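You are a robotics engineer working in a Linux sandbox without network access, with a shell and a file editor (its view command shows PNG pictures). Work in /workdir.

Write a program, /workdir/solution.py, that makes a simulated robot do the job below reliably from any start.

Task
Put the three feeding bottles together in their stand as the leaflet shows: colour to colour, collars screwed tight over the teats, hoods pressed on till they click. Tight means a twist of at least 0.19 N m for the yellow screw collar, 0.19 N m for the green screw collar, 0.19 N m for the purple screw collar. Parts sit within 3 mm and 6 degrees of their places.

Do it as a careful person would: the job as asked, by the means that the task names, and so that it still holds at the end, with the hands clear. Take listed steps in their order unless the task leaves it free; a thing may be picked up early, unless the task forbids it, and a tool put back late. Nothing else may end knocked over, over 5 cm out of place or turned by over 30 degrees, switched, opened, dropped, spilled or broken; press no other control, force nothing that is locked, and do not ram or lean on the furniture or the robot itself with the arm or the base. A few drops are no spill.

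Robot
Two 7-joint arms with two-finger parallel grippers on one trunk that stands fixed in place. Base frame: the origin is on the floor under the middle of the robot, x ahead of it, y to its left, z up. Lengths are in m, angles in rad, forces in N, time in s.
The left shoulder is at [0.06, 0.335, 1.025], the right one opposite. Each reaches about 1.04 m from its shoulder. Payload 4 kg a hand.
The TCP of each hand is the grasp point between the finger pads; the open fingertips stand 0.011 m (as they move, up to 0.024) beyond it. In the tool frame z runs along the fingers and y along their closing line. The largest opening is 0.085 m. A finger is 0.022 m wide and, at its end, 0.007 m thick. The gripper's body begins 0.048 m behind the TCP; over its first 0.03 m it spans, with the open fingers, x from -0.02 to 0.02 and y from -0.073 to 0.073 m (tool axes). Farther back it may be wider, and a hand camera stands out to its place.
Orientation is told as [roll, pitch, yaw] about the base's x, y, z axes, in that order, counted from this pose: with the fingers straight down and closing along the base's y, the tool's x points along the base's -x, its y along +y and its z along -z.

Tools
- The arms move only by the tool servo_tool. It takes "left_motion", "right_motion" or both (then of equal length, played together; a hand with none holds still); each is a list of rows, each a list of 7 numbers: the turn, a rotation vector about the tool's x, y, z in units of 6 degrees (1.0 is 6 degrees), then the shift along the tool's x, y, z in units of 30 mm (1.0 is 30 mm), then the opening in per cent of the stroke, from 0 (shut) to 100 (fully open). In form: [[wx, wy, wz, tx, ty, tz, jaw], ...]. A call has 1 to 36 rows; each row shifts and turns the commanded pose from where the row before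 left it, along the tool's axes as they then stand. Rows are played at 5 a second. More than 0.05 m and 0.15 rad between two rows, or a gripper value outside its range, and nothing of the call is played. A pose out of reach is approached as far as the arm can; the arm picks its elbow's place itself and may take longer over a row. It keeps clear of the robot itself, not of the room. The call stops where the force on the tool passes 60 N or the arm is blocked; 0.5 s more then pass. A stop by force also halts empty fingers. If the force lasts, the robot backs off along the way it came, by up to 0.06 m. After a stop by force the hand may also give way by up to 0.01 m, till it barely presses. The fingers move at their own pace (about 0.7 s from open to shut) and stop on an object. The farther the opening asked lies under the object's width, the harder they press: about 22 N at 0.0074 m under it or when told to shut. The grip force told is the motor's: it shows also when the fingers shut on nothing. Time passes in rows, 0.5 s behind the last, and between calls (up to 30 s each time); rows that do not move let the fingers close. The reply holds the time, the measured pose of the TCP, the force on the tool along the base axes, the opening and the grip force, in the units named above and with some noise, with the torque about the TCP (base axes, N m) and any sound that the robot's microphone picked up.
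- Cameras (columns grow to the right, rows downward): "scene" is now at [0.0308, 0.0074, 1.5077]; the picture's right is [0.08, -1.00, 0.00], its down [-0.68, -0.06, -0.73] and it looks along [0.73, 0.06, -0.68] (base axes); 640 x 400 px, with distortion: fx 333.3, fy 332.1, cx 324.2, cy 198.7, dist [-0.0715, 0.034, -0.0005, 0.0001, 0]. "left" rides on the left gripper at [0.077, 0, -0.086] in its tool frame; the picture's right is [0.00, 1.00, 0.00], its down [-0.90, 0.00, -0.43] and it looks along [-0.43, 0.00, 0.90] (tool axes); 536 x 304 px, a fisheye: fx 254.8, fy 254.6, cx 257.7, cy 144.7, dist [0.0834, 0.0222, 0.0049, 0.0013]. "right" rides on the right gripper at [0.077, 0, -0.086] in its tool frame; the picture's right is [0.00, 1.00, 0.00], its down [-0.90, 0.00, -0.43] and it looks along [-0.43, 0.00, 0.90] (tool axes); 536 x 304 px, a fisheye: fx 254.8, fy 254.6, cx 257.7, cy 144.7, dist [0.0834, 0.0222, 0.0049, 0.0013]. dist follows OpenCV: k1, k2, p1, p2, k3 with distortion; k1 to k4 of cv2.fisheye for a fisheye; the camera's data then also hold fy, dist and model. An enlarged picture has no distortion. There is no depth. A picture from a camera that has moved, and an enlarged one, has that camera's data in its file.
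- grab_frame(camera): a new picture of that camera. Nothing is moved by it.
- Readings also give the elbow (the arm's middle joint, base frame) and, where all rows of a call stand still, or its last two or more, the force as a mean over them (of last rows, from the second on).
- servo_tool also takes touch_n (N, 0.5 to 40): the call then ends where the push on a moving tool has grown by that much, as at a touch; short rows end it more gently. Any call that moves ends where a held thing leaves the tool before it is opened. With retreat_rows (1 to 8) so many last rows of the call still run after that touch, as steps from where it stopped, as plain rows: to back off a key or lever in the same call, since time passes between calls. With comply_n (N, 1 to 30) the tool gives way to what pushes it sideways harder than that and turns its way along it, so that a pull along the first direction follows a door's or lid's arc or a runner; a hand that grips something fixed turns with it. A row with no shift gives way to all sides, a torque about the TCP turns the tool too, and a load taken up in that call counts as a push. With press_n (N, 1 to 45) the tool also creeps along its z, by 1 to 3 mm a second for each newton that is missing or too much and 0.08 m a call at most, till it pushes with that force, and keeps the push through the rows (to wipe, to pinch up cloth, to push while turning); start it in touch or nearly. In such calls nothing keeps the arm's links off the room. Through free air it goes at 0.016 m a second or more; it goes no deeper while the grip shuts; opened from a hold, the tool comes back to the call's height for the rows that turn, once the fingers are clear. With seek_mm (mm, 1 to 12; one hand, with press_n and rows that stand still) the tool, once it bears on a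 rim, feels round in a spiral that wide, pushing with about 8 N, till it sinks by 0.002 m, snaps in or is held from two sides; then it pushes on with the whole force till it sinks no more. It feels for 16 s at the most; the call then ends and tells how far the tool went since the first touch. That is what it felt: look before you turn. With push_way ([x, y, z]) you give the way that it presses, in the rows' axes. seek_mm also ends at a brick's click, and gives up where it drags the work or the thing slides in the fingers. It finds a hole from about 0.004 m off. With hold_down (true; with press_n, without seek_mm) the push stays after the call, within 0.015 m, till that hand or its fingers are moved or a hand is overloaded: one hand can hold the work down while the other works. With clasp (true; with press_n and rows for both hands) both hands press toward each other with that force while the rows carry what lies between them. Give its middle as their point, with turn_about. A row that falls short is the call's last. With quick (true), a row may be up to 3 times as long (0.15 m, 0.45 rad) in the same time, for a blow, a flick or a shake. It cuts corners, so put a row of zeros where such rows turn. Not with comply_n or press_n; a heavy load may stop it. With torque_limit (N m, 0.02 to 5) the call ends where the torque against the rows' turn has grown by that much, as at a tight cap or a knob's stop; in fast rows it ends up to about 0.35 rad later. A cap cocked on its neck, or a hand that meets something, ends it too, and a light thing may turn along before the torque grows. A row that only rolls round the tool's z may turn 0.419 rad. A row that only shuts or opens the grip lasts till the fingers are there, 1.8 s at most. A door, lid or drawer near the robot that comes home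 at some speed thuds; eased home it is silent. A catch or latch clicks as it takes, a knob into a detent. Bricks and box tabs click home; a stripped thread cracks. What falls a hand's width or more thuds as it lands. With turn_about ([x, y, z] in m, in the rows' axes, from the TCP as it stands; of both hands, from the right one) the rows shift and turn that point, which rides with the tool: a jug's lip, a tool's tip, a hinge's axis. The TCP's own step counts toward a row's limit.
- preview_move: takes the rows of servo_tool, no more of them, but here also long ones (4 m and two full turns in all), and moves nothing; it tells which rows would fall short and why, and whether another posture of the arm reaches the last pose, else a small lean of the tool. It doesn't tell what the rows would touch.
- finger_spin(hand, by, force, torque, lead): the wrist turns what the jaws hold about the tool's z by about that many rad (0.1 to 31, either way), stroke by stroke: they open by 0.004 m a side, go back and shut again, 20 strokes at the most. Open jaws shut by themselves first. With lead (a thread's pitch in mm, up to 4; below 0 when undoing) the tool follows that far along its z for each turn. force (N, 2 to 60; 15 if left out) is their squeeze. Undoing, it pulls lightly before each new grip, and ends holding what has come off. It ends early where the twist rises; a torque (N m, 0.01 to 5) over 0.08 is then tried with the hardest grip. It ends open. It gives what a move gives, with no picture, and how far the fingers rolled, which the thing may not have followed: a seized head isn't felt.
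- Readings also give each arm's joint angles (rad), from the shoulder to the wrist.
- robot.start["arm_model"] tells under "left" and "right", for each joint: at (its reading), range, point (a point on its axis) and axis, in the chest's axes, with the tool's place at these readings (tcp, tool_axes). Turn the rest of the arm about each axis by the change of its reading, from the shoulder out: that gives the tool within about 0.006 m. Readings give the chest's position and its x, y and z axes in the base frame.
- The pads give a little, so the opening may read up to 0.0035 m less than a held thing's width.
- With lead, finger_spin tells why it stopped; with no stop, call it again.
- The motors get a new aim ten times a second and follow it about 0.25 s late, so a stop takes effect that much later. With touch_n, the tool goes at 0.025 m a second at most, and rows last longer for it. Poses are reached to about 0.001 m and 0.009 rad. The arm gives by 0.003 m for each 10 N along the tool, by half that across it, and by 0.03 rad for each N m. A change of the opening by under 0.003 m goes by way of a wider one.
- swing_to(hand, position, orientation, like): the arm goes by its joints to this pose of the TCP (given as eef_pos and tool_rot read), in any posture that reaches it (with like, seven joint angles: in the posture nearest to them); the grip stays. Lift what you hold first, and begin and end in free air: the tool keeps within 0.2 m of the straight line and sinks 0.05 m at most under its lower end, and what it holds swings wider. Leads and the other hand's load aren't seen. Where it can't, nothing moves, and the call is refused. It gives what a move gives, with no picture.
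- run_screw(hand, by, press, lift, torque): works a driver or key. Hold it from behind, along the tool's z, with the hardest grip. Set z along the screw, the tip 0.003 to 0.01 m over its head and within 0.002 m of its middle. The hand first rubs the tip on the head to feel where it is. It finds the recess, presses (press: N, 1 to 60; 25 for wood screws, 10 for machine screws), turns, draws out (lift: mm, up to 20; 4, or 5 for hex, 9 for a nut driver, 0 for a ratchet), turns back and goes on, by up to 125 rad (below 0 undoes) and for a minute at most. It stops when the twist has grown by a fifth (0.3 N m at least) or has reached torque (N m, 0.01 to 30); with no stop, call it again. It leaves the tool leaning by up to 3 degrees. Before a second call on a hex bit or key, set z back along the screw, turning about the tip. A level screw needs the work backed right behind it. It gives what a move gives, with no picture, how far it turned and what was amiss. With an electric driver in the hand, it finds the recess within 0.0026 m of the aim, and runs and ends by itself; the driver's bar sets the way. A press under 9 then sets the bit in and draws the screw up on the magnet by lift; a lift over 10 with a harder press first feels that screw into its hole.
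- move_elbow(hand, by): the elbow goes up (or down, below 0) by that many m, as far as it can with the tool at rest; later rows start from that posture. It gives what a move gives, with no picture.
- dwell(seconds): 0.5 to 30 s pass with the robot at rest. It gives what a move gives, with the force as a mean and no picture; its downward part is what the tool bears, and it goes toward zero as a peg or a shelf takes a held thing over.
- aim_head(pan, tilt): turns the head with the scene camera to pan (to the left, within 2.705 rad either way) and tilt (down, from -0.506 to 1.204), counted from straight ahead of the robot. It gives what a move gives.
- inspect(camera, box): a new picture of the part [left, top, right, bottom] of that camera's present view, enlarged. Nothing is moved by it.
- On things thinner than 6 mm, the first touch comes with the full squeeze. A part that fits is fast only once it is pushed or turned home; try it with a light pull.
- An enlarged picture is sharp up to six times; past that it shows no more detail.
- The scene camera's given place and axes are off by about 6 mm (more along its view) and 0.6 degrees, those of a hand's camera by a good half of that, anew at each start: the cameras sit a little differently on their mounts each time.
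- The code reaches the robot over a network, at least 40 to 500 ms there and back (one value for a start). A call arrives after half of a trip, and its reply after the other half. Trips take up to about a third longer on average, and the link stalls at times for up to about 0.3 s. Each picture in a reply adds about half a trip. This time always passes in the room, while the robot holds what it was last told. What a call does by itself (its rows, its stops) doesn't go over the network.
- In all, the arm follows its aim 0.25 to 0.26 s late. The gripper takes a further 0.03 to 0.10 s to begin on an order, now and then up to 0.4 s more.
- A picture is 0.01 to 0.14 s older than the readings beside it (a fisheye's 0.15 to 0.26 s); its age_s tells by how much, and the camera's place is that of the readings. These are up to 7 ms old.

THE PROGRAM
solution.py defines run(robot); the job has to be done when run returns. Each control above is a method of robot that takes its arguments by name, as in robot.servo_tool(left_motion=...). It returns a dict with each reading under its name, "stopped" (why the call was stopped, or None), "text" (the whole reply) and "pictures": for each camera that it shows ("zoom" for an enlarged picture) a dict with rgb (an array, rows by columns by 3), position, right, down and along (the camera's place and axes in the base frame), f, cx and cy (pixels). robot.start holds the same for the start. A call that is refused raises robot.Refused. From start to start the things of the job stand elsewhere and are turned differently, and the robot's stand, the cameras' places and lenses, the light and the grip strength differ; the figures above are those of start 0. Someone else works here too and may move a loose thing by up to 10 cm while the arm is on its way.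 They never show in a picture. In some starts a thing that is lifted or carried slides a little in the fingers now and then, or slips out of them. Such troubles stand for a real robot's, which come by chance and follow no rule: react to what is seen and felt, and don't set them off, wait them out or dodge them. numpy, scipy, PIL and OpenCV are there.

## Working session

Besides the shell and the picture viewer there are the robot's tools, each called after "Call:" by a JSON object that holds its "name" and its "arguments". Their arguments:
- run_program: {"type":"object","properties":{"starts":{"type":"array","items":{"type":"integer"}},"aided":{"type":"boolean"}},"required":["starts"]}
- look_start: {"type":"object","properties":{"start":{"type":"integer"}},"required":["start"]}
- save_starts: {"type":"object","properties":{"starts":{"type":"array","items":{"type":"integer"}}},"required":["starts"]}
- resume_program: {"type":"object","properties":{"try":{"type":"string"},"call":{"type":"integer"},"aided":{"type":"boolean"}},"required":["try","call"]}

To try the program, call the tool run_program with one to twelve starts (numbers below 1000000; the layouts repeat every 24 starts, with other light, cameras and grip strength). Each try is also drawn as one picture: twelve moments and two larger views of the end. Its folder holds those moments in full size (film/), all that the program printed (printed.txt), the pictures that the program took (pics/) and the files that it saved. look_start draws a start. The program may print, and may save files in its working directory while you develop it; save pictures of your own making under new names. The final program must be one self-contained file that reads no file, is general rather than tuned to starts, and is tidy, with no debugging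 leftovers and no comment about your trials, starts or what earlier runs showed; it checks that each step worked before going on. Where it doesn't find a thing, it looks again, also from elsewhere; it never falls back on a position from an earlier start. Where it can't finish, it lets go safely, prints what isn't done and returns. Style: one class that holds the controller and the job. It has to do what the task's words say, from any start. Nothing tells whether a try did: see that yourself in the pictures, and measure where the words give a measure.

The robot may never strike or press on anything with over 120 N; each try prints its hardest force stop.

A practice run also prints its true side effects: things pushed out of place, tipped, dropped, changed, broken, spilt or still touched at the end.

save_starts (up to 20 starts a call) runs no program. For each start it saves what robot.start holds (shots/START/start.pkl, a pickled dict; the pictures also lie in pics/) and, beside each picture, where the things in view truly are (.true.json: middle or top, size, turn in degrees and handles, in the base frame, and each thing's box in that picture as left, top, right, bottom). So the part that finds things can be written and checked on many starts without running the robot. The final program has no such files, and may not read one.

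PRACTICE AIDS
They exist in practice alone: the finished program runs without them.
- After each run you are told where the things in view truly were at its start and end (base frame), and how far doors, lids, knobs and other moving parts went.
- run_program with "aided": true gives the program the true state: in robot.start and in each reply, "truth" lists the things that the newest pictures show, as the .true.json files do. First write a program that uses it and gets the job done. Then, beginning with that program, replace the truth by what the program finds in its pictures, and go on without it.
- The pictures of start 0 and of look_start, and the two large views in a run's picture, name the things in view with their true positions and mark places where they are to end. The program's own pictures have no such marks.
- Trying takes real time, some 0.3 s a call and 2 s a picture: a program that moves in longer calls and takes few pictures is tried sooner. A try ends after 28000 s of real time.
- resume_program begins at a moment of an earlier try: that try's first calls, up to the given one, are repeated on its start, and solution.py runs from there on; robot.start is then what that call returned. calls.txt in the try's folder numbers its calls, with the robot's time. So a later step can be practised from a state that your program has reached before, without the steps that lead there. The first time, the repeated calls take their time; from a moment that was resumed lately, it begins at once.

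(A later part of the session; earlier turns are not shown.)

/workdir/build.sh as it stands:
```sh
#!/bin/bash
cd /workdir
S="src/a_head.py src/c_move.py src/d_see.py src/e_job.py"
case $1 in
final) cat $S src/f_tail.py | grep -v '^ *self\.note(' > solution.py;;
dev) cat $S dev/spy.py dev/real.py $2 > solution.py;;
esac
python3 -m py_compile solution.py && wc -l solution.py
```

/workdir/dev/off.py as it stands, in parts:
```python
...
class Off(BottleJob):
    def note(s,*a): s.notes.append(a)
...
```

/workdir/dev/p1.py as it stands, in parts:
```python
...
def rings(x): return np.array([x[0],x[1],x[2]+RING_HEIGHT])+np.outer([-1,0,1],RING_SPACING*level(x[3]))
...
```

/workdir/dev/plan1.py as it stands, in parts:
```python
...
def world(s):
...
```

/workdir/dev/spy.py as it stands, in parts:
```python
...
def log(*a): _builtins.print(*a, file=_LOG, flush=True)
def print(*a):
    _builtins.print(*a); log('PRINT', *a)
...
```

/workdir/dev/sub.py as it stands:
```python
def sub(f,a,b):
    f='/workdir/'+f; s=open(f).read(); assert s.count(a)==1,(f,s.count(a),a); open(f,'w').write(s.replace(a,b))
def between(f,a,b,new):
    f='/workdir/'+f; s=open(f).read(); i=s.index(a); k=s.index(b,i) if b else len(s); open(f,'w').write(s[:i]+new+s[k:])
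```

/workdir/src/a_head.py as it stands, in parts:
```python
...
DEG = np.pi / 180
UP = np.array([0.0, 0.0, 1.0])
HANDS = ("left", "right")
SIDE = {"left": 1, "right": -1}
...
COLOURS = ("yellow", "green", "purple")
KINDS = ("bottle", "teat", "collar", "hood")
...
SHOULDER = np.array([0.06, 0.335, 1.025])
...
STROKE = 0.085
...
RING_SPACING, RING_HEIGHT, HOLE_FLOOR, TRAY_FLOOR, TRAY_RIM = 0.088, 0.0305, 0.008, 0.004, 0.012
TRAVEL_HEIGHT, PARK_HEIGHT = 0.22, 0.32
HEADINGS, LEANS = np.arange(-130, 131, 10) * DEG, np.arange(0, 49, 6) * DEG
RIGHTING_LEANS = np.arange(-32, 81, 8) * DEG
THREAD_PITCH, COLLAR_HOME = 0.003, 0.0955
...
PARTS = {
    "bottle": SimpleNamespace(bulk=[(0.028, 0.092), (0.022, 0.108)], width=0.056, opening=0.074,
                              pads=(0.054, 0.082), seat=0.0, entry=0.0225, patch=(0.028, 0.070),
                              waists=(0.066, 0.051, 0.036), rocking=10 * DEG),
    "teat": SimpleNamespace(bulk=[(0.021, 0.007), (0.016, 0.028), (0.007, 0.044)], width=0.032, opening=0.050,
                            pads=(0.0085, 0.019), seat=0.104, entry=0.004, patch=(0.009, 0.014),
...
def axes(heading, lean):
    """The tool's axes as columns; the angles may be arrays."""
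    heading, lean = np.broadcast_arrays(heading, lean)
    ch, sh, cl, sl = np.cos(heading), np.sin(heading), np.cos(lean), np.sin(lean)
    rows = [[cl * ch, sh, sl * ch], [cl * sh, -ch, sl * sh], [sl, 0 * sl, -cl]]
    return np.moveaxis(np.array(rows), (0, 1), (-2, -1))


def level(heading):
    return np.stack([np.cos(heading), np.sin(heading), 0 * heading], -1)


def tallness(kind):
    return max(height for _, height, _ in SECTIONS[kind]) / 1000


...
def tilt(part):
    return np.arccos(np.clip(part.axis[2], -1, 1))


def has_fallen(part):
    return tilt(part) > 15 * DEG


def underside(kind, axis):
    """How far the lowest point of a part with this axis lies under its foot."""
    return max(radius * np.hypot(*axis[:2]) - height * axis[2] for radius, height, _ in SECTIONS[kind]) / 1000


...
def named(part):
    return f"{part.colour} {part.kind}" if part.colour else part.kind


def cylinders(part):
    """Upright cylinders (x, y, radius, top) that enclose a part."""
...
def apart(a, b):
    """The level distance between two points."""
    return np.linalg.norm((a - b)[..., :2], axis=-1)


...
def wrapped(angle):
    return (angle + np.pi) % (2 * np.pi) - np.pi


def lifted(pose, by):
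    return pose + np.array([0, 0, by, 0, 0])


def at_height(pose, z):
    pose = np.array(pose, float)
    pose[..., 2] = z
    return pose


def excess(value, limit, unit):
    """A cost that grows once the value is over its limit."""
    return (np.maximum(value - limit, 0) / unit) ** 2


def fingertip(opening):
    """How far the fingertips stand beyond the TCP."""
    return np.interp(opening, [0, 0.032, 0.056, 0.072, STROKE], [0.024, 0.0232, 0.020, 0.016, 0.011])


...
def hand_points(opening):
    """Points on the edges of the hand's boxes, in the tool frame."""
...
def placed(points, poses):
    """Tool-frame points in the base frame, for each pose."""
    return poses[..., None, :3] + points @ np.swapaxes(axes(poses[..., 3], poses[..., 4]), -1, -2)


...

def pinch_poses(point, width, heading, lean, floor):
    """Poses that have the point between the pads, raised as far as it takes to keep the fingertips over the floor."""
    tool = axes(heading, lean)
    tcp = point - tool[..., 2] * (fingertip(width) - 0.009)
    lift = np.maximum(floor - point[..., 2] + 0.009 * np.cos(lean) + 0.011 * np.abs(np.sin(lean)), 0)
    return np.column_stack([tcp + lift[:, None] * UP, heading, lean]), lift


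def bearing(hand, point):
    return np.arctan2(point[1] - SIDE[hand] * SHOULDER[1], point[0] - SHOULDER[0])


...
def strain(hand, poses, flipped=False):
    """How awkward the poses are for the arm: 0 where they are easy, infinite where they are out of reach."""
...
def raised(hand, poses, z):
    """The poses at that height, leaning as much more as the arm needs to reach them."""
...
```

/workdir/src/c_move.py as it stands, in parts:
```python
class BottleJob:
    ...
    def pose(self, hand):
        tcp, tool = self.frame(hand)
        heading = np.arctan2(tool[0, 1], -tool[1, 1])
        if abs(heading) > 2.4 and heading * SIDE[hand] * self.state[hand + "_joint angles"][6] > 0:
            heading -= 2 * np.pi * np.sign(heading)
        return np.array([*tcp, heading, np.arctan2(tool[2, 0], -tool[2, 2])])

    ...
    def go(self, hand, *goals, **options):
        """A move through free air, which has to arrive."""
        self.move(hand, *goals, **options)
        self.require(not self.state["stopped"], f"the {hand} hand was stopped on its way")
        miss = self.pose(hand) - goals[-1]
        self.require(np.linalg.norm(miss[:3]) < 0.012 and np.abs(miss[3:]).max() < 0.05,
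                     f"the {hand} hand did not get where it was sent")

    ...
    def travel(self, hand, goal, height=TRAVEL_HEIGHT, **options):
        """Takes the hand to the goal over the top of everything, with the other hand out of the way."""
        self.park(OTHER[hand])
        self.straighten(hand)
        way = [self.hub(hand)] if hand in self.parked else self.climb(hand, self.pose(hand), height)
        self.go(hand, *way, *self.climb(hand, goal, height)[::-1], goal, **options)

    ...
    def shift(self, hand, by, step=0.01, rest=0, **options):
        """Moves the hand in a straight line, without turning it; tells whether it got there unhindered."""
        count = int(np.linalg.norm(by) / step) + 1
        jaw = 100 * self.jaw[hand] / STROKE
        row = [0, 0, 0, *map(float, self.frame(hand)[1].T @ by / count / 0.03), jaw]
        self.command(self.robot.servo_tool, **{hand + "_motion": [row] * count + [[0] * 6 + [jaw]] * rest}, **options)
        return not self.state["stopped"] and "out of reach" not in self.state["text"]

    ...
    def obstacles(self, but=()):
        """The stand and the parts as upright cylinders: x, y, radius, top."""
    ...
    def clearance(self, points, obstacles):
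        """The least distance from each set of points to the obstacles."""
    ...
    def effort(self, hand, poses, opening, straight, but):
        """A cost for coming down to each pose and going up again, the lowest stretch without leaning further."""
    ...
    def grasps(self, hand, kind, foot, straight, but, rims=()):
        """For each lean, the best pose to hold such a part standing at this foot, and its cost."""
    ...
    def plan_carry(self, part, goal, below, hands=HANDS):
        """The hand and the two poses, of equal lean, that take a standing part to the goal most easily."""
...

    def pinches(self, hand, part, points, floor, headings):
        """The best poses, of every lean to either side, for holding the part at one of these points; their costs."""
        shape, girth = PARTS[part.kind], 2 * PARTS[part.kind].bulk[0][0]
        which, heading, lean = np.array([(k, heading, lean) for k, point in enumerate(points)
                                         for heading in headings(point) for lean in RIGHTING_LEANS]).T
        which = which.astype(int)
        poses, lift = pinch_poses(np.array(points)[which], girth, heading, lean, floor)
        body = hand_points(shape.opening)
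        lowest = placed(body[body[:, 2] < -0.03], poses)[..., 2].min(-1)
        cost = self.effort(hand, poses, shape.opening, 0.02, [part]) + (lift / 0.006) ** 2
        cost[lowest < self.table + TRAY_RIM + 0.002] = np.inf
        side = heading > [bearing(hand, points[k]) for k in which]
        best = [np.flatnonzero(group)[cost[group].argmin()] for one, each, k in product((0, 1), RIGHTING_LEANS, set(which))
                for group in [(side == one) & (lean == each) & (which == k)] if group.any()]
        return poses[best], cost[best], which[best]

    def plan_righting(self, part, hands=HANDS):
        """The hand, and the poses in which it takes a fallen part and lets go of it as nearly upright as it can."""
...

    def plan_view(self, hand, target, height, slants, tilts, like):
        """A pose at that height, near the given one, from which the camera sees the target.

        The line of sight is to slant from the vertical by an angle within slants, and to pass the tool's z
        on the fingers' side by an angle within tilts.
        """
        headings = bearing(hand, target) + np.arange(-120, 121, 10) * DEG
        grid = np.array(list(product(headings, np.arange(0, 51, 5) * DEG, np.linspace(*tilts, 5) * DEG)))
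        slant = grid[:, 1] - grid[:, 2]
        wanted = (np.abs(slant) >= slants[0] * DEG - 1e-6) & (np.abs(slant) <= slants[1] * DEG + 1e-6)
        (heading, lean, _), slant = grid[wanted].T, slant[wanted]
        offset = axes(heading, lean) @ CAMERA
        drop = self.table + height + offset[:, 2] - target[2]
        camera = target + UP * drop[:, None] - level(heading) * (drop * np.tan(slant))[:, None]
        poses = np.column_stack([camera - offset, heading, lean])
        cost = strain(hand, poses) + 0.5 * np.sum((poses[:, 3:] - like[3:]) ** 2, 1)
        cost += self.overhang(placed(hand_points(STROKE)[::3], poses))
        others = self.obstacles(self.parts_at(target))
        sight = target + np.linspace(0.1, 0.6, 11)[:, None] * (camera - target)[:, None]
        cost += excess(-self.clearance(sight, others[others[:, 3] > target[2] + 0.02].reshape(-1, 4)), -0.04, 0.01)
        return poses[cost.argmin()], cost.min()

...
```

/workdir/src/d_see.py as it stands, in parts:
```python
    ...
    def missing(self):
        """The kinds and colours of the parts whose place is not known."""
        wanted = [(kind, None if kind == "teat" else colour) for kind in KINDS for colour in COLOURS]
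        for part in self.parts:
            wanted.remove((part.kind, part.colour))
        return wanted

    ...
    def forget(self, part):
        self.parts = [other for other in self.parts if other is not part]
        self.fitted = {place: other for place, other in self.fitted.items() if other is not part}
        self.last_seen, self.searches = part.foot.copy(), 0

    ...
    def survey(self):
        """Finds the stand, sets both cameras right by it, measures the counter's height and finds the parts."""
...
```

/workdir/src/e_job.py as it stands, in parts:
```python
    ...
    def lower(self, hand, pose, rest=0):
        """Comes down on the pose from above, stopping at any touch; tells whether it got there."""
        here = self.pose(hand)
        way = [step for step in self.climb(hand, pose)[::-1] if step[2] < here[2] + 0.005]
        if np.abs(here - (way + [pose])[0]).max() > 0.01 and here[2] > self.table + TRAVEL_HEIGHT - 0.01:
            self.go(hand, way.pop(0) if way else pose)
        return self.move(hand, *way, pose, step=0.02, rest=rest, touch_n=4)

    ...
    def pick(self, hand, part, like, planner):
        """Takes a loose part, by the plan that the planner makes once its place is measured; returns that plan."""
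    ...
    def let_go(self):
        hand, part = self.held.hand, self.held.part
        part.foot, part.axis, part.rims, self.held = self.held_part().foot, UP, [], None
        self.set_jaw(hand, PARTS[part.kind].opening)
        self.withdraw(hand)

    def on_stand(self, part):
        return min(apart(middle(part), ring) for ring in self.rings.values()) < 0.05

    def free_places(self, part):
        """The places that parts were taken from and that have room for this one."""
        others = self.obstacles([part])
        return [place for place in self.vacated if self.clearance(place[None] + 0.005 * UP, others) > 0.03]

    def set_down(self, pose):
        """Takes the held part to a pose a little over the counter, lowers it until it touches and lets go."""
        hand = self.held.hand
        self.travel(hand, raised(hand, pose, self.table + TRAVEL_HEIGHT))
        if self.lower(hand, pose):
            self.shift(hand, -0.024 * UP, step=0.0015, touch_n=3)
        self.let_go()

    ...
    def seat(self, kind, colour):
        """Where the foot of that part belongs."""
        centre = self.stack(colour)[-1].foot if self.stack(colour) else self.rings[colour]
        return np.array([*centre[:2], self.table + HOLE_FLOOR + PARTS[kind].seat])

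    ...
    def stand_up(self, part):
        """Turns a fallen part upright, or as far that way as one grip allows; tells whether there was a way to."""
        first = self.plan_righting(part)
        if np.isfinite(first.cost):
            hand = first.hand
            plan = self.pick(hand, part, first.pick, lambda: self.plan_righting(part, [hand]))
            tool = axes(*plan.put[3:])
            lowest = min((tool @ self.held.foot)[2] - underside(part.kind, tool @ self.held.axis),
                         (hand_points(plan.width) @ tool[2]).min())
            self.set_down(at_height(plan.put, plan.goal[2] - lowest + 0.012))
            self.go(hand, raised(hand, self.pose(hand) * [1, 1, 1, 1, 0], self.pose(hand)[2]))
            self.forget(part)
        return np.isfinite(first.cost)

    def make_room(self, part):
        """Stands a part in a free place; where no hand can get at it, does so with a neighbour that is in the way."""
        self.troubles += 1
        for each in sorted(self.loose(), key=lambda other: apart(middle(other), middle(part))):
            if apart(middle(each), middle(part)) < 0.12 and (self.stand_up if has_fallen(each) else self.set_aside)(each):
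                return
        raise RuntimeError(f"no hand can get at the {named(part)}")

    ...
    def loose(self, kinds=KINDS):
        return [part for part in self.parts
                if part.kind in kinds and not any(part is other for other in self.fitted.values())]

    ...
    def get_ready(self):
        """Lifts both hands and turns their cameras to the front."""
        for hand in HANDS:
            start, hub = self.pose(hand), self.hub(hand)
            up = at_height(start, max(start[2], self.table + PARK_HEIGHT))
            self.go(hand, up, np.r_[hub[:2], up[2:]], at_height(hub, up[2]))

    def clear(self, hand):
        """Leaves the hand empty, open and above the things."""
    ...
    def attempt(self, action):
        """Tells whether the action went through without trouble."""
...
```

```bash
cd /workdir; cat > dev/plan3.py <<'EOF'
import os; os.environ['OMP_NUM_THREADS']='1'; os.environ['OPENBLAS_NUM_THREADS']='1'
exec(open('/workdir/dev/plan2.py').read().split("if __name__=='__main__':\n  for s in map(int,sys.argv[1:]):\n    j=world(s); out=[]; t0=time.time()\n    out.append")[0])
TILT={'bottle':[90],'teat':[112],'collar':[180,90],'hood':[180,127]}
for s in map(int,sys.argv[1:]):
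    j=world(s); rng=np.random.default_rng(s); out=[]; t0=time.time(); n=0
    for kind in KINDS:
        for c in COLOURS:
            part=[p for p in j.loose([kind]) if p.colour in (c,None)][0]; home=part.foot.copy(); j.vacated.append(home)
            if c!='purple':
              for _ in range(50):
                t=rng.choice(TILT[kind])*DEG; part.axis=np.cos(t)*UP+np.sin(t)*level(rng.uniform(0,6.28))
                mid=home+np.r_[rng.normal(0,.04,2),0]; part.foot=at_height(mid-part.axis*tallness(kind)/2,home[2]+underside(kind,part.axis))
                o=j.obstacles([part]); cyl=np.array(cylinders(part))
                if (np.hypot(*(cyl[:,None,:2]-o[None,:,:2]).transpose(2,0,1))-cyl[:,2:3]-o[:,2]).min()>0 and mid[0]>j.rings['green'][0]-.13: break
              p=j.plan_righting(part); n+=1
              out.append(f"{kind[0]}{t/DEG:.0f}:"+(f"{p.hand[0]}{p.pick[4]/DEG:.0f}>{p.put[4]/DEG:.0f}/{p.left/DEG:.0f}={p.cost:.0f}" if np.isfinite(p.cost) else 'NONE'))
            part.axis=UP; part.foot=j.seat(kind,c); j.fitted[kind,c]=part
    print(s,' '.join(out),f'{(time.time()-t0)/n:.1f}s',flush=True)
EOF
python3 dev/plan3.py $(seq 0 11) > /tmp/a0 & python3 dev/plan3.py $(seq 12 23) > /tmp/a1; wait; cat /tmp/a0 /tmp/a1
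```

```text
0 b90:l32>16/74=37 b90:l-16>64/10=7 t112:l-32>56/24=6 t112:l-24>64/24=5 c180:r-32>64/84=37 c90:NONE h180:l64>-32/84=42 h180:l72>-32/76=37 7.2s
1 b90:NONE b90:l48>8/50=29 t112:l48>-32/32=22 t112:NONE c180:r-32>64/84=40 c180:r-32>64/84=43 h127:r0>64/63=31 h180:l72>-32/76=32 4.2s
2 b90:l-16>64/10=17 b90:r-32>56/2=9 t112:l-32>56/24=7 t112:l24>-32/56=30 c90:NONE c180:r-32>64/84=40 h127:r8>-32/87=48 h180:l72>-32/76=33 6.0s
3 b90:l-16>64/10=11 b90:l-8>72/10=30 t112:l-32>56/24=4 t112:l48>-32/32=26 c180:r-32>64/84=39 c180:l-32>64/84=40 h180:r-32>64/84=47 h180:l72>-32/76=32 6.1s
4 b90:l48>32/74=35 b90:l-32>56/2=12 t112:r64>32/80=38 t112:r56>56/112=70 c90:l64>-24/2=2 c180:r-32>64/84=42 h180:r48>-24/108=65 h180:l72>-32/76=33 5.9s
5 b90:l-8>80/2=5 b90:l48>-32/10=5 t112:l-32>56/24=4 t112:l-32>56/24=4 c90:l8>64/34=8 c180:l-32>64/84=40 h127:r-24>64/39=22 h127:r-32>64/31=8 6.2s
6 b90:l8>-8/74=30 b90:l64>-24/2=6 t112:l16>56/72=32 t112:l-32>56/24=5 c90:l48>-32/10=4 c180:l-32>64/84=38 h127:l-32>64/31=7 h180:r72>-32/76=33 5.8s
7 b90:l0>-16/74=33 b90:l-8>72/10=19 t112:l-32>56/24=8 t112:l0>56/56=39 c180:r-32>64/84=37 c180:r-24>64/92=51 h180:l64>-32/84=39 h180:r64>-32/84=46 5.9s
8 b90:l16>0/74=36 b90:l16>-24/50=31 t112:l24>64/72=32 t112:l-32>64/16=5 c180:l56>-32/92=53 c90:r-16>64/10=1 h180:l64>-32/84=42 h180:l72>-32/76=31 5.3s
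9 b90:l24>64/50=32 b90:l-24>64/2=4 t112:l16>-24/72=41 t112:l-24>64/24=13 c180:r-32>64/84=42 c90:l40>-32/18=1 h127:r8>64/71=31 h180:r64>-32/84=42 6.0s
10 b90:l16>0/74=36 b90:NONE t112:l24>-32/56=29 t112:l-24>64/24=18 c180:r-32>64/84=37 c180:l-32>64/84=40 h180:r64>-32/84=45 h180:l72>-32/76=32 6.2s
11 b90:NONE b90:l24>0/66=29 t112:l-32>56/24=4 t112:NONE c90:r-32>56/2=3 c90:r0>64/26=4 h180:r-32>64/84=46 h180:l72>-32/76=36 6.2s
12 b90:NONE b90:l16>40/66=50 t112:l-32>56/24=3 t112:l-24>64/24=14 c180:r-32>64/84=40 c180:r-32>64/84=42 h127:r40>-8/79=43 h180:r72>-32/76=33 6.4s
13 b90:NONE b90:l24>8/74=33 t112:l0>64/48=30 t112:l-24>64/24=7 c180:l48>-8/124=67 c180:l-32>64/84=42 h180:l72>-32/76=35 h127:r0>64/63=30 4.3s
14 b90:l24>-8/58=29 b90:l24>-32/34=27 t112:l24>56/80=32 t112:l-32>56/24=5 c180:r-32>64/84=38 c90:r8>64/34=3 h180:l-32>64/84=38 h127:r-32>64/31=20 5.5s
15 b90:r48>32/74=36 b90:l-16>72/2=11 t112:l24>-32/56=31 t112:l-24>64/24=8 c180:r-32>64/84=48 c90:l40>-32/18=1 h127:r-16>64/47=33 h127:r0>64/63=30 5.7s
16 b90:l-16>64/10=11 b90:l-16>72/2=5 t112:l24>64/72=35 t112:l16>56/72=32 c90:r32>-32/26=3 c180:l56>-32/92=52 h180:l64>-32/84=39 h180:l72>-32/76=33 4.7s
17 b90:l-16>72/2=15 b90:l32>48/74=38 t112:l24>-32/56=30 t112:l8>40/80=31 c180:r-32>64/84=37 c90:r-16>64/10=1 h127:r-8>64/55=29 h127:r72>-32/23=5 7.6s
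18 b90:NONE b90:l-24>56/10=6 t112:l24>56/80=34 t112:l-24>64/24=12 c90:r24>-32/34=5 c90:l8>64/34=4 h127:l-32>64/31=9 h127:r72>-32/23=4 5.7s
19 b90:l32>16/74=31 b90:l-16>72/2=10 t112:l56>56/112=71 t112:l-24>64/24=6 c90:r8>64/34=8 c90:NONE h180:l56>-8/116=73 h127:NONE 4.4s
20 b90:NONE b90:l40>8/58=29 t112:l-32>56/24=6 t112:l-32>56/24=7 c180:r-32>64/84=38 c90:r0>64/26=3 h180:l72>-32/76=32 h180:l72>-32/76=38 5.1s
21 b90:NONE b90:l-8>72/10=10 t112:l-32>56/24=13 t112:NONE c180:r-32>64/84=37 c180:l-32>64/84=40 h127:r-32>64/31=21 h180:r-32>64/84=47 7.3s
22 b90:l8>24/74=49 b90:l48>-32/10=11 t112:l56>-32/24=9 t112:l-32>56/24=6 c180:r-32>64/84=40 c180:r40>-32/108=66 h127:l40>-24/63=30 h180:l72>-32/76=33 5.8s
23 b90:l-32>56/2=3 b90:NONE t112:l56>-32/24=18 t112:l-24>64/24=7 c180:r-32>64/84=37 c180:l-32>64/84=43 h180:r72>-32/76=40 h127:r64>-32/31=15 6.9s
```

```bash
cd /workdir; cat > /tmp/e3.py <<'EOF'
exec(open('/workdir/dev/sub.py').read())
A,C,D,E='src/a_head.py','src/c_move.py','src/d_see.py','src/e_job.py'
between(A,'def pinch_poses(','def bearing(','')
sub(A,'return np.arctan2(point[1] - SIDE[hand] * SHOULDER[1], point[0] - SHOULDER[0])','return np.arctan2(point[..., 1] - SIDE[hand] * SHOULDER[1], point[..., 0] - SHOULDER[0])')
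sub(A,'RIGHTING_LEANS = np.arange(-32, 81, 8) * DEG','RIGHTING_LEANS = np.arange(-72, 81, 8) * DEG')
between(C,'    def pinches(self','    def plan_view','''    def pinches(self, hand, part, points, headings, floor):
        """Poses, by point, heading and lean, that have the point between the pads.

        With them: how far each was raised to keep the fingers over the floor and the hand over a tray's rim, and its cost.
        """
        shape, girth = PARTS[part.kind], 2 * PARTS[part.kind].bulk[0][0]
        heading, lean = np.broadcast_arrays(headings[..., None], RIGHTING_LEANS)
        tcp = points[:, None, None] - axes(heading, lean)[..., 2] * (fingertip(girth) - 0.009)
        corners = hand_points(girth)
        floors = np.where(corners[:, 2] > -0.03, floor, self.table + TRAY_RIM + 0.002)
        lift = np.maximum((floors - axes(0, RIGHTING_LEANS)[:, 2] @ corners.T).max(-1) - tcp[..., 2], 0)
        poses = np.concatenate([tcp + lift[..., None] * UP, heading[..., None], lean[..., None]], -1)
        return poses, lift, self.effort(hand, poses, shape.opening, 0.02, [part])

    def righting_picks(self, hand, part):
        """The poses in which this hand can take a fallen part, closing across its axis, and their costs."""
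        waists = part.foot + np.outer(PARTS[part.kind].waists, part.axis)
        under = [top for *centre, radius, top in self.obstacles([part])
                 if top < waists[0, 2] and apart(waists[0, :2], centre) < radius + 0.01]
        floor = max(part.foot[2] - underside(part.kind, part.axis) + 0.004, max(under, default=0) + 0.002,
                    self.table + TRAY_RIM + 0.0015 if part.rims else 0)
        ahead = bearing(hand, waists)[:, None]
        lengthwise = wrapped(np.arctan2(part.axis[1], part.axis[0]) + np.array([0, np.pi]) - ahead)
        turns = HEADINGS if tilt(part) > 165 * DEG else lengthwise
        poses, lift, cost = self.pinches(hand, part, waists, ahead + turns, floor)
        cost += (lift / 0.006) ** 2 + np.arange(len(waists))[:, None, None]
        able = np.isfinite(cost) & (lift < 0.013)
        return poses[able], cost[able]

    def righting_puts(self, hand, part):
        """The poses in which this hand can let go of a part over a free place, those places, and the costs.

        Each has three costs: if the part will stand, and if it will lie pointing with or against the heading
        and has to be taken again.
        """
        def risk(place):
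            """A part may roll when it is let go: a tray holds it, and the counter's edge is on the robot's side."""
            return 2 * (place[2] < self.table + 0.002) + excess(self.rings[COLOURS[1]][0] - place[0], 0, 0.04)

        shape, length = PARTS[part.kind], tallness(part.kind)
        places = np.array(sorted(self.free_places(part), key=lambda place: risk(place) - SIDE[hand] * 5 * place[1])[:5])
        headings = bearing(hand, places)[:, None] + HEADINGS[1::2]
        poses, lift, cost = self.pinches(hand, part, places + max(shape.waists[0], 0.028) * UP, headings, 0)
        cost += (lift * length / 0.0006) ** 2 + np.array([risk(place) for place in places])[:, None, None]
        ends = places[:, None, None] + level(headings)[:, :, None] * np.linspace(-0.7, 0.7, 5)[:, None] * length
        room = excess(-self.clearance(ends + 0.005 * UP, self.obstacles([part])), -shape.bulk[0][0] - 0.02, 0.005)
        again = [cost + np.minimum(cost[..., np.abs(RIGHTING_LEANS - lean).argmin()] + room, 40)[..., None]
                 for lean in (-24 * DEG, 56 * DEG)]
        able = np.isfinite(cost)
        return poses[able], places[np.nonzero(able)[0]], [each[able] for each in (cost, *again)]

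    def plan_righting(self, part, hands=HANDS):
        """The hand, and the poses in which it takes a fallen part and lets go of it as nearly upright as it can."""
        shape, plans = PARTS[part.kind], [SimpleNamespace(cost=np.inf)]
        for hand in hands if self.free_places(part) else ():
            picks, pick_cost = self.righting_picks(hand, part)
            puts, places, (standing, ahead, back) = self.righting_puts(hand, part)
            slope = np.arctan2(level(picks[:, 3]) @ part.axis, part.axis[2])
            left = wrapped((slope + picks[:, 4])[:, None] - puts[:, 4])
            lying = np.where(left > 0, ahead, back) + 60 + np.minimum((np.abs(left) / DEG - 84) ** 2 / 30, 30)
            cost = pick_cost[:, None] + np.minimum(standing + 2 * (left / shape.rocking) ** 6, lying)
            i, k = np.unravel_index(np.argsort(cost, None)[:3000], cost.shape)
            if len(i):
                between = np.linspace(*raised(hand, [picks[i], puts[k]], self.table + TRAVEL_HEIGHT), 9)
                total = cost[i, k] + 0.5 * strain(hand, between).max(0)
                i, k = i[total.argmin()], k[total.argmin()]
                plans.append(SimpleNamespace(hand=hand, pick=picks[i], put=puts[k], goal=places[k], cost=total.min(),
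                                             width=2 * shape.bulk[0][0], left=left[i, k]))
        return min(plans, key=lambda plan: plan.cost)

''')
sub(E,'''        if self.lower(hand, pose):
            self.shift(hand, -0.024 * UP, step=0.0015, touch_n=3)
''','''        body = hand_points(STROKE)
        room = placed(body[body[:, 2] < -0.05], pose)[:, 2].min() - self.table - TRAY_RIM
        if self.lower(hand, lifted(pose, max(-room, 0))) and room > 0.002:
            self.shift(hand, -min(room, 0.024) * UP, step=0.0015, touch_n=3)
''')
sub(E,'''            lowest = min((tool @ self.held.foot)[2] - underside(part.kind, tool @ self.held.axis),
                         (hand_points(plan.width) @ tool[2]).min())
            self.set_down(at_height(plan.put, plan.goal[2] - lowest + 0.012))''','''            lowest = (tool @ self.held.foot)[2] - underside(part.kind, tool @ self.held.axis)
            self.set_down(at_height(plan.put, plan.goal[2] - lowest + 0.012))''')
EOF
python3 /tmp/e3.py; python3 dev/plan3.py $(seq 0 7) > /tmp/a0 & python3 dev/plan3.py $(seq 12 19) > /tmp/a1; wait; cat /tmp/a0 /tmp/a1
```

```text
0 b90:l40>40/-90=88 b90:l-8>80/2=7 t112:l40>-56/-16=1 t112:l-32>64/16=4 c180:l64>-72/-44=11 c90:NONE h180:l72>-72/-36=26 h180:r72>-72/-36=26 2.7s
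1 b90:NONE b90:l72>-8/-10=17 t112:l40>-56/-16=3 t112:NONE c180:r64>-72/-44=21 c180:r64>-72/-44=13 h127:r0>80/47=39 h180:r80>-64/-36=24 3.3s
2 b90:l16>-64/-10=12 b90:r-48>40/2=8 t112:l32>-56/-24=6 t112:l24>-64/-24=9 c90:NONE c180:l64>-72/-44=11 h127:r8>-72/-47=49 h180:l80>-64/-36=18 4.6s
3 b90:l-16>64/10=11 b90:l-8>72/10=30 t112:l-48>48/16=2 t112:l-40>48/24=9 c180:l64>-72/-44=8 c180:l64>-72/-44=13 h180:r-32>64/84=75 h180:l80>-64/-36=18 4.6s
4 b90:r48>40/-82=85 b90:l-48>40/2=11 t112:r64>-24/-24=20 t112:r56>72/96=119 c90:r24>-48/-18=2 c180:r64>-72/-44=12 h180:r56>-32/-92=81 h180:r80>-64/-36=19 3.6s
5 b90:l-8>80/2=4 b90:l-48>40/2=3 t112:l-40>56/16=4 t112:l-48>48/16=1 c90:l8>64/34=7 c180:l64>-72/-44=10 h127:r-24>72/31=10 h127:r-32>64/31=7 4.0s
6 b90:l32>-48/-10=25 b90:l64>-24/-2=5 t112:l0>80/32=28 t112:l-32>56/24=5 c90:l-48>32/10=3 c180:l64>-72/-44=10 h127:l-56>48/23=3 h180:r80>-64/-36=18 4.6s
7 b90:l0>0/-90=103 b90:l-8>72/10=19 t112:l-48>48/16=3 t112:l0>72/40=52 c180:r-48>80/52=13 c180:r64>-72/-44=16 h180:l72>-72/-36=21 h180:r72>-72/-36=31 4.4s
12 b90:NONE b90:l16>24/82=121 t112:l-48>48/16=1 t112:l-32>56/24=14 c180:l64>-72/-44=12 c180:l64>-64/-52=21 h127:r48>-32/-47=58 h180:r80>-64/-36=19 2.3s
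13 b90:NONE b90:l24>24/-90=80 t112:l0>80/32=16 t112:l-16>72/24=6 c180:l64>-24/-92=84 c180:l64>-72/-44=17 h180:l80>-64/-36=22 h127:r0>80/47=37 2.2s
14 b90:l40>-32/-18=84 b90:l24>-56/-10=3 t112:l0>80/32=22 t112:l-40>56/16=4 c180:l64>-72/-44=10 c90:l8>-56/-26=1 h180:r72>-72/-36=20 h127:r40>-56/-31=5 4.1s
15 b90:r48>48/-90=72 b90:l-16>72/2=11 t112:l24>-64/-24=9 t112:l-24>64/24=8 c180:l64>-72/-44=22 c90:l40>-48/-2=0 h127:r-16>72/39=19 h127:r-16>72/39=20 3.9s
16 b90:l-16>64/10=11 b90:l-16>72/2=4 t112:l8>80/40=61 t112:l0>80/32=25 c90:r24>-48/-18=1 c180:l64>-56/-60=44 h180:l72>-72/-36=20 h180:r72>-72/-36=24 3.6s
17 b90:l-24>64/2=15 b90:l32>40/82=85 t112:l24>-64/-24=9 t112:l16>-64/-32=21 c180:l64>-72/-44=9 c90:r-16>64/10=1 h127:l32>-64/-31=11 h127:r-56>48/23=3 4.1s
18 b90:NONE b90:l-24>56/10=6 t112:l0>80/32=31 t112:l24>-64/-24=7 c90:r8>-56/-26=1 c90:l8>-56/-26=1 h127:l40>-56/-31=8 h127:r56>-48/-23=2 3.8s
19 b90:l32>24/-82=75 b90:l-16>64/10=11 t112:l56>0/168=101 t112:l-24>72/16=5 c90:r8>64/34=7 c90:l-56>16/18=10 h180:l72>-24/-84=79 h127:NONE 3.0s
```

```bash
cd /workdir; cat > /tmp/e4.py <<'EOF'
exec(open('/workdir/dev/sub.py').read())
A,C,D,E='src/a_head.py','src/c_move.py','src/d_see.py','src/e_job.py'
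sub(C,"return poses, lift, self.effort(hand, poses, shape.opening, 0.02, [part])","return poses, lift, self.effort(hand, poses, shape.opening, 0.02, [part]) + ((lean - 8 * DEG) / (35 * DEG)) ** 2")
sub(E,'''            tool = axes(*plan.put[3:])
''','''            self.note(f"RIGHTING {named(part)} tilt {tilt(part) / DEG:.0f} lean {plan.pick[4] / DEG:.0f} > {plan.put[4] / DEG:.0f} left {plan.left / DEG:.0f} cost {plan.cost:.0f}")
            tool = axes(*plan.put[3:])
''')
EOF
python3 /tmp/e4.py; cat > dev/topple.py <<'EOF'
def MAIN(job):
    """plain drop tests: a part is turned over and let go; the job's own recovery has to stand it up again"""
    job.get_ready(); job.survey()
    rng = np.random.default_rng(int(job.rings['green'][0] * 1e5))
    gone = []; missing = job.missing
    def still_missing():
        m = missing()
        for g in gone:
            if g in m: m.remove(g)
        return m
    job.missing = still_missing
    for kind in ('teat', 'collar', 'hood', 'bottle', 'teat'):
        try:
            for h in HANDS: job.clear(h)
            parts = [p for p in job.loose([kind]) if not has_fallen(p)]
            plans = [(job.plan_carry(p, p.foot, []), p) for p in parts]
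            plans = [a for a in plans if a[0].cost < 12]
            if not plans: continue
            plan, part = plans[rng.integers(len(plans))]; hand = plan.hand; key = (part.kind, part.colour)
            def steep():
                poses, cost = job.grasps(hand, kind, part.foot, 0.02, [part], part.rims); k = (cost - LEANS / DEG * (0.3 if kind in ('collar', 'hood') else 0)).argmin()
                return SimpleNamespace(pick=poses[k], put=poses[k], cost=cost[k], width=PARTS[kind].width)
            plan = job.pick(hand, part, plan.pick, steep)
            puts, places, (cost, _, _) = job.righting_puts(hand, part)
            want = {'teat': 85, 'bottle': 80}.get(kind, 125)
            total = cost + (np.abs(puts[:, 4] - plan.pick[4]) / DEG - want) ** 2 / 10 + rng.uniform(0, 15, len(cost))
            total += strain(hand, np.linspace(raised(hand, plan.pick, job.table + TRAVEL_HEIGHT)[None] + 0 * puts, raised(hand, puts, job.table + TRAVEL_HEIGHT), 9)).max(0)
            put = puts[total.argmin()]; log('TOPPLE', kind, plan.pick, put, total.min())
            job.travel(hand, raised(hand, put, job.table + TRAVEL_HEIGHT)); job.lower(hand, lifted(put, 0.0 if kind == 'bottle' else 0.02))
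            job.let_go(); job.go(hand, raised(hand, job.pose(hand) * [1, 1, 1, 1, 0], job.pose(hand)[2])); job.forget(part)
        except RuntimeError as e:
            log('PRINT setup trouble', e); job.attempt(lambda: [job.clear(h) for h in HANDS])
        story = []
        for k in range(5):
            t0 = job.troubles
            if not job.attempt(lambda: [job.clear(h) for h in HANDS]): break
            if job.missing(): job.attempt(job.search)
            if job.missing(): story.append(f'lost {job.missing()}'); gone += job.missing()
            fallen = [p for p in job.loose() if has_fallen(p) or job.on_stand(p)]
            story.append([f'{p.kind} {tilt(p) / DEG:.0f}' for p in fallen])
            if not fallen: break
            job.attempt(lambda: job.make_room(fallen[0]))
        print('STORY', kind, story)
    job.attempt(job.retire)
EOF
./build.sh dev dev/topple.py
```

```text
1677 solution.py
```

Call:
{"name": "run_program", "arguments": {"starts": [1,3,6,10], "aided": true}}

```text
start 1: the program ran to its end; ended at 1136 s after 325 calls; force stops 0; side effects: none; picture: runs/027_start1/film.png
truly, at the start (base frame, m): bottle stand middle [0.647, -0.034, 0.915], turned -145.0 degrees; yellow feeding bottle middle [0.702, 0.282, 0.958], turned -110.0 degrees; wide teat middle [0.612, 0.368, 0.926], turned -90.0 degrees; green feeding bottle middle [0.702, 0.196, 0.958], turned -90.0 degrees; wide teat middle [0.772, 0.208, 0.922], turned -169.0 degrees; purple feeding bottle middle [0.702, 0.368, 0.958], turned -70.0 degrees; wide teat middle [0.583, 0.489, 0.922], turned 63.0 degrees; yellow screw collar middle [0.63, -0.389, 0.914], turned -85.0 degrees; yellow bottle hood middle [0.704, -0.211, 0.927], turned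 -85.0 degrees; green screw collar middle [0.616, -0.218, 0.914], turned -85.0 degrees; green bottle hood middle [0.711, -0.297, 0.927], turned -85.0 degrees; purple screw collar middle [0.627, -0.293, 0.914], turned 23.0 degrees; purple bottle hood middle [0.718, -0.382, 0.927], turned -85.0 degrees; bottle tray middle [0.658, 0.282, 0.906], turned -90.0 degrees; collar tray middle [0.667, -0.3, 0.906], turned -85.0 degrees; clear feeding bottle middle [0.845, 0.21, 0.975], turned -90.0 degrees
truly, at the end (base frame, m): bottle stand middle [0.647, -0.034, 0.915], turned -145.0 degrees; yellow feeding bottle middle [0.702, 0.282, 0.958], turned -110.0 degrees; wide teat middle [0.609, 0.363, 0.926], turned 142.0 degrees; green feeding bottle middle [0.702, 0.196, 0.958], turned -90.0 degrees; wide teat middle [0.772, 0.208, 0.922], turned -169.0 degrees; purple feeding bottle middle [0.721, -0.367, 0.932], turned -149.0 degrees; wide teat middle [0.584, 0.482, 0.922], turned 88.0 degrees; yellow screw collar middle [0.619, -0.394, 0.914], turned -85.0 degrees; yellow bottle hood middle [0.704, -0.212, 0.927], turned -86.0 degrees; green screw collar middle [0.616, -0.213, 0.914], turned -88.0 degrees; green bottle hood middle [0.702, 0.367, 0.927], turned -58.0 degrees; purple screw collar middle [0.607, -0.332, 0.919], turned 11.0 degrees; purple bottle hood middle [0.676, -0.397, 0.93], turned -44.0 degrees
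truly, parts that move: formula water dispenser amount dial turns from 0 (shut) to 110 (open) degrees: 0 at the start, 0 to 0 on the way, 0 at the end; probe thermometer power button slides from 0 (shut) to 2 (open) mm: -0 at the start, -0 to -0 on the way, -0 at the end; formula water dispenser start button slides from 0 (shut) to 3 (open) mm: -0 at the start, -0 to -0 on the way, -0 at the end
Trouble: no hand can get at the teat.
Trouble: no hand can get at the teat.
Trouble: no hand can get at the teat.
Trouble: no hand can get at the teat.
Trouble: no hand can get at the teat.
STORY teat [['teat 113'], ['teat 113'], ['teat 113'], ['teat 113'], ['teat 113']]
Trouble: no hand can get at the teat.
Trouble: no hand can get at the teat.
Trouble: no hand can get at the teat.
Trouble: no hand can get at the teat.
Trouble: no hand can get at the teat.
STORY collar [['teat 113', 'collar 161'], ['teat 113', 'collar 161'], ['teat 113', 'collar 161'], ['teat 113', 'collar 161'], ['teat 113', 'collar 161']]
Trouble: no hand can get at the teat.
Trouble: no hand can get at the teat.
Trouble: no hand can get at the teat.
Trouble: no hand can get at the teat.
Trouble: no hand can get at the teat.
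STORY hood [['teat 113', 'collar 161', 'hood 178'], ['teat 113', 'collar 161', 'hood 178'], ['teat 113', 'collar 161', 'hood 178'], ['teat 113', 'collar 161', 'hood 178'], ['teat 113', 'collar 161', 'hood 178']]
Trouble: the purple bottle is no longer where it was.
STORY bottle [['teat 113', 'collar 161', 'hood 178'], ['collar 161', 'hood 178'], ['hood 178'], ['hood 178'], ['hood 178', 'bottle 90']]
Trouble: no hand can get at the purple bottle.
Trouble: no hand can get at the purple bottle.
Trouble: no hand can get at the purple bottle.
STORY teat [['hood 178', 'teat 112', 'bottle 26'], ['teat 112', 'bottle 26', 'hood 132'], ['bottle 26', 'hood 132'], ['bottle 26', 'hood 132'], ['bottle 26', 'hood 132']]
clock 1136.0 troubles 44

start 3: the program ran to its end; ended at 313 s after 131 calls; force stops 0; side effects: fb yellow collar is still touched; picture: runs/027_start3/film.png
truly, at the start (base frame, m): bottle stand middle [0.56, 0.14, 0.915], turned -90.0 degrees; yellow feeding bottle middle [0.618, 0.531, 0.958], turned -85.0 degrees; wide teat middle [0.481, 0.658, 0.922], turned -143.0 degrees; green feeding bottle middle [0.658, 0.238, 0.954], turned -64.0 degrees; wide teat middle [0.475, 0.152, 0.922], turned 131.0 degrees; purple feeding bottle middle [0.597, 0.343, 0.958], turned 15.0 degrees; wide teat middle [0.503, 0.434, 0.926], turned 49.0 degrees; yellow screw collar middle [0.493, -0.21, 0.914], turned 48.0 degrees; yellow bottle hood middle [0.564, -0.04, 0.927], turned 174.0 degrees; green screw collar middle [0.444, 0.046, 0.91], turned -171.0 degrees; green bottle hood middle [0.587, -0.141, 0.927], turned -90.0 degrees; purple screw collar middle [0.485, -0.079, 0.914], turned -97.0 degrees; purple bottle hood middle [0.587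, -0.227, 0.927], turned -90.0 degrees; collar tray middle [0.543, -0.14, 0.906], turned -90.0 degrees; bottle tray middle [0.558, 0.432, 0.906], turned -90.0 degrees; clear feeding bottle middle [0.745, 0.36, 0.975], turned -90.0 degrees
truly, at the end (base frame, m): bottle stand middle [0.56, 0.14, 0.915], turned -90.0 degrees; yellow feeding bottle middle [0.618, 0.531, 0.958], turned -85.0 degrees; wide teat middle [0.481, 0.658, 0.922], turned -143.0 degrees; green feeding bottle middle [0.658, 0.238, 0.954], turned -64.0 degrees; wide teat middle [0.475, 0.152, 0.922], turned 131.0 degrees; purple feeding bottle middle [0.597, 0.343, 0.958], turned 15.0 degrees; wide teat middle [0.516, 0.413, 0.926], turned -25.0 degrees; yellow screw collar middle [0.466, -0.301, 1.156], turned -59.0 degrees; yellow bottle hood middle [0.548, -0.031, 0.927], turned 178.0 degrees; green screw collar middle [0.444, 0.046, 0.91], turned -171.0 degrees; green bottle hood middle [0.594, -0.129, 0.927], turned -87.0 degrees; purple screw collar middle [0.51, -0.071, 0.914], turned -69.0 degrees; purple bottle hood middle [0.598, -0.209, 0.927], turned -89.0 degrees; collar tray middle [0.533, -0.132, 0.906], turned -88.0 degrees; orange half middle [0.68, -0.388, 0.922], turned -90.0 degrees; fruit plate middle [0.68, -0.425, 0.908], turned -90.0 degrees
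truly, parts that move: formula water dispenser amount dial turns from 0 (shut) to 110 (open) degrees: 0 at the start, 0 to 0 on the way, 0 at the end; formula water dispenser start button slides from 0 (shut) to 3 (open) mm: -0 at the start, -0 to -0 on the way, -0 at the end; probe thermometer power button slides from 0 (shut) to 2 (open) mm: -0 at the start, -0 to -0 on the way, -0 at the end
STORY teat [[]]
Trouble: the right hand did not get where it was sent.
Trouble: the right hand did not get where it was sent.
STORY collar [['collar 180']]
Trouble: the right hand did not get where it was sent.
Trouble: the right hand did not get where it was sent.
STORY hood []
Trouble: the right hand did not get where it was sent.
Trouble: the right hand did not get where it was sent.
STORY bottle []
Trouble: the right hand did not get where it was sent.
Trouble: the right hand did not get where it was sent.
STORY teat []
Trouble: the right hand did not get where it was sent.
clock 312.9 troubles 10

start 6: the program ran to its end; ended at 1109 s after 353 calls; force stops 0; side effects: fb yellow teat on the floor; fb green collar on the floor; picture: runs/027_start6/film.png
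truly, at the start (base frame, m): bottle stand middle [0.56, 0.196, 0.915], turned -89.0 degrees; yellow feeding bottle middle [0.601, 0.51, 0.958], turned -6.0 degrees; wide teat middle [0.465, 0.304, 0.922], turned -139.0 degrees; green feeding bottle middle [0.659, 0.15, 0.954], turned 31.0 degrees; wide teat middle [0.522, 0.522, 0.926], turned -173.0 degrees; purple feeding bottle middle [0.555, 0.383, 0.958], turned -169.0 degrees; wide teat middle [0.684, 0.506, 0.922], turned -142.0 degrees; yellow screw collar middle [0.517, -0.181, 0.914], turned -99.0 degrees; yellow bottle hood middle [0.452, 0.128, 0.923], turned -155.0 degrees; green screw collar middle [0.502, -0.005, 0.914], turned -91.0 degrees; green bottle hood middle [0.589, -0.092, 0.927], turned -91.0 degrees; purple screw collar middle [0.501, -0.091, 0.914], turned -91.0 degrees; purple bottle hood middle [0.589, -0.178, 0.927], turned -91.0 degrees; collar tray middle [0.545, -0.092, 0.906], turned -91.0 degrees; squeezed orange peel middle [0.735, -0.05, 0.913], turned -90.0 degrees; orange half middle [0.68, -0.338, 0.922], turned -90.0 degrees
truly, at the end (base frame, m): bottle stand middle [0.56, 0.196, 0.915], turned -89.0 degrees; yellow feeding bottle middle [0.601, 0.51, 0.958], turned -6.0 degrees; wide teat middle [0.115, 0.296, 0.022], turned 54.0 degrees; green feeding bottle middle [0.488, 0.127, 0.928], turned -175.0 degrees; wide teat middle [0.485, -0.013, 0.918], turned -173.0 degrees; purple feeding bottle middle [0.555, 0.383, 0.958], turned -169.0 degrees; wide teat middle [0.684, 0.506, 0.922], turned -142.0 degrees; yellow screw collar middle [0.517, -0.181, 0.914], turned -99.0 degrees; yellow bottle hood middle [0.458, 0.311, 0.923], turned 142.0 degrees; green bottle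 hood middle [0.589, -0.092, 0.927], turned -91.0 degrees; purple screw collar middle [0.501, -0.091, 0.914], turned -91.0 degrees; purple bottle hood middle [0.589, -0.178, 0.927], turned -91.0 degrees; bottle leaflet middle [0.582, 0.865, 1.033], turned -98.0 degrees; bottle tray middle [0.558, 0.482, 0.906], turned -90.0 degrees
truly, parts that move: formula water dispenser amount dial turns from 0 (shut) to 110 (open) degrees: 0 at the start, 0 to 0 on the way, 0 at the end; probe thermometer power button slides from 0 (shut) to 2 (open) mm: -0 at the start, -0 to -0 on the way, -0 at the end; formula water dispenser start button slides from 0 (shut) to 3 (open) mm: -0 at the start, -0 to -0 on the way, -0 at the end; soda maker gas button slides from 0 (shut) to 6 (open) mm: -0 at the start, -0 to -0 on the way, -0 at the end
STORY teat ["lost [('teat', None)]", []]
STORY collar ["lost [('collar', 'green')]", []]
STORY hood [['hood 179'], ['hood 166'], ['hood 179'], ['hood 179'], []]
Trouble: no hand can get at the green bottle.
Trouble: no hand can get at the green bottle.
Trouble: no hand can get at the green bottle.
Trouble: no hand can get at the green bottle.
Trouble: no hand can get at the green bottle.
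STORY bottle [['bottle 90'], ['bottle 90'], ['bottle 90'], ['bottle 90'], ['bottle 90']]
Trouble: no hand can get at the green bottle.
Trouble: no hand can get at the green bottle.
Trouble: no hand can get at the green bottle.
Trouble: no hand can get at the green bottle.
Trouble: no hand can get at the green bottle.
STORY teat [['bottle 90', 'teat 100'], ['bottle 90', 'teat 100'], ['bottle 90', 'teat 100'], ['bottle 90', 'teat 100'], ['bottle 90', 'teat 100']]
clock 1108.9 troubles 24

start 10: the program ran to its end; ended at 950 s after 291 calls; force stops 0; side effects: none; picture: runs/027_start10/film.png
truly, at the start (base frame, m): bottle stand middle [0.61, 0.09, 0.915], turned -90.0 degrees; yellow feeding bottle middle [0.659, 0.375, 0.958], turned -108.0 degrees; wide teat middle [0.566, 0.457, 0.926], turned -88.0 degrees; green feeding bottle middle [0.663, 0.289, 0.958], turned -88.0 degrees; wide teat middle [0.554, 0.646, 0.922], turned -61.0 degrees; purple feeding bottle middle [0.656, 0.461, 0.958], turned -68.0 degrees; wide teat middle [0.55, 0.367, 0.926], turned 11.0 degrees; yellow screw collar middle [0.551, -0.293, 0.914], turned -89.0 degrees; yellow bottle hood middle [0.709, -0.018, 0.923], turned 120.0 degrees; green screw collar middle [0.522, 0.002, 0.91], turned -180.0 degrees; green bottle hood middle [0.638, -0.206, 0.927], turned -89.0 degrees; purple screw collar middle [0.532, -0.121, 0.914], turned -18.0 degrees; purple bottle hood middle [0.732, -0.294, 0.923], turned -50.0 degrees; collar tray middle [0.594, -0.206, 0.906], turned -89.0 degrees; bottle tray middle [0.615, 0.373, 0.906], turned -88.0 degrees
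truly, at the end (base frame, m): bottle stand middle [0.61, 0.09, 0.915], turned -90.0 degrees; yellow feeding bottle middle [0.661, 0.379, 0.958], turned -117.0 degrees; wide teat middle [0.583, 0.44, 0.926], turned 32.0 degrees; green feeding bottle middle [0.663, 0.289, 0.958], turned -88.0 degrees; wide teat middle [0.554, 0.648, 0.922], turned -51.0 degrees; purple feeding bottle middle [0.656, 0.461, 0.958], turned -68.0 degrees; wide teat middle [0.55, 0.367, 0.926], turned 11.0 degrees; yellow screw collar middle [0.551, -0.293, 0.914], turned -89.0 degrees; yellow bottle hood middle [0.709, -0.018, 0.923], turned 120.0 degrees; green screw collar middle [0.526, 0.066, 0.91], turned 3.0 degrees; green bottle hood middle [0.624, -0.24, 0.927], turned 125.0 degrees; purple screw collar middle [0.532, -0.121, 0.914], turned -18.0 degrees; purple bottle hood middle [0.732, -0.294, 0.923], turned -50.0 degrees
truly, parts that move: formula water dispenser amount dial turns from 0 (shut) to 110 (open) degrees: 0 at the start, 0 to 0 on the way, 0 at the end; formula water dispenser start button slides from 0 (shut) to 3 (open) mm: -0 at the start, -0 to -0 on the way, -0 at the end; probe thermometer power button slides from 0 (shut) to 2 (open) mm: -0 at the start, -0 to -0 on the way, -0 at the end
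STORY teat [[]]
STORY collar [['collar 179'], []]
STORY hood [['hood 179'], ['hood 179'], []]
STORY bottle [['bottle 81'], []]
STORY teat [['teat 111'], []]
clock 949.8 troubles 5
```

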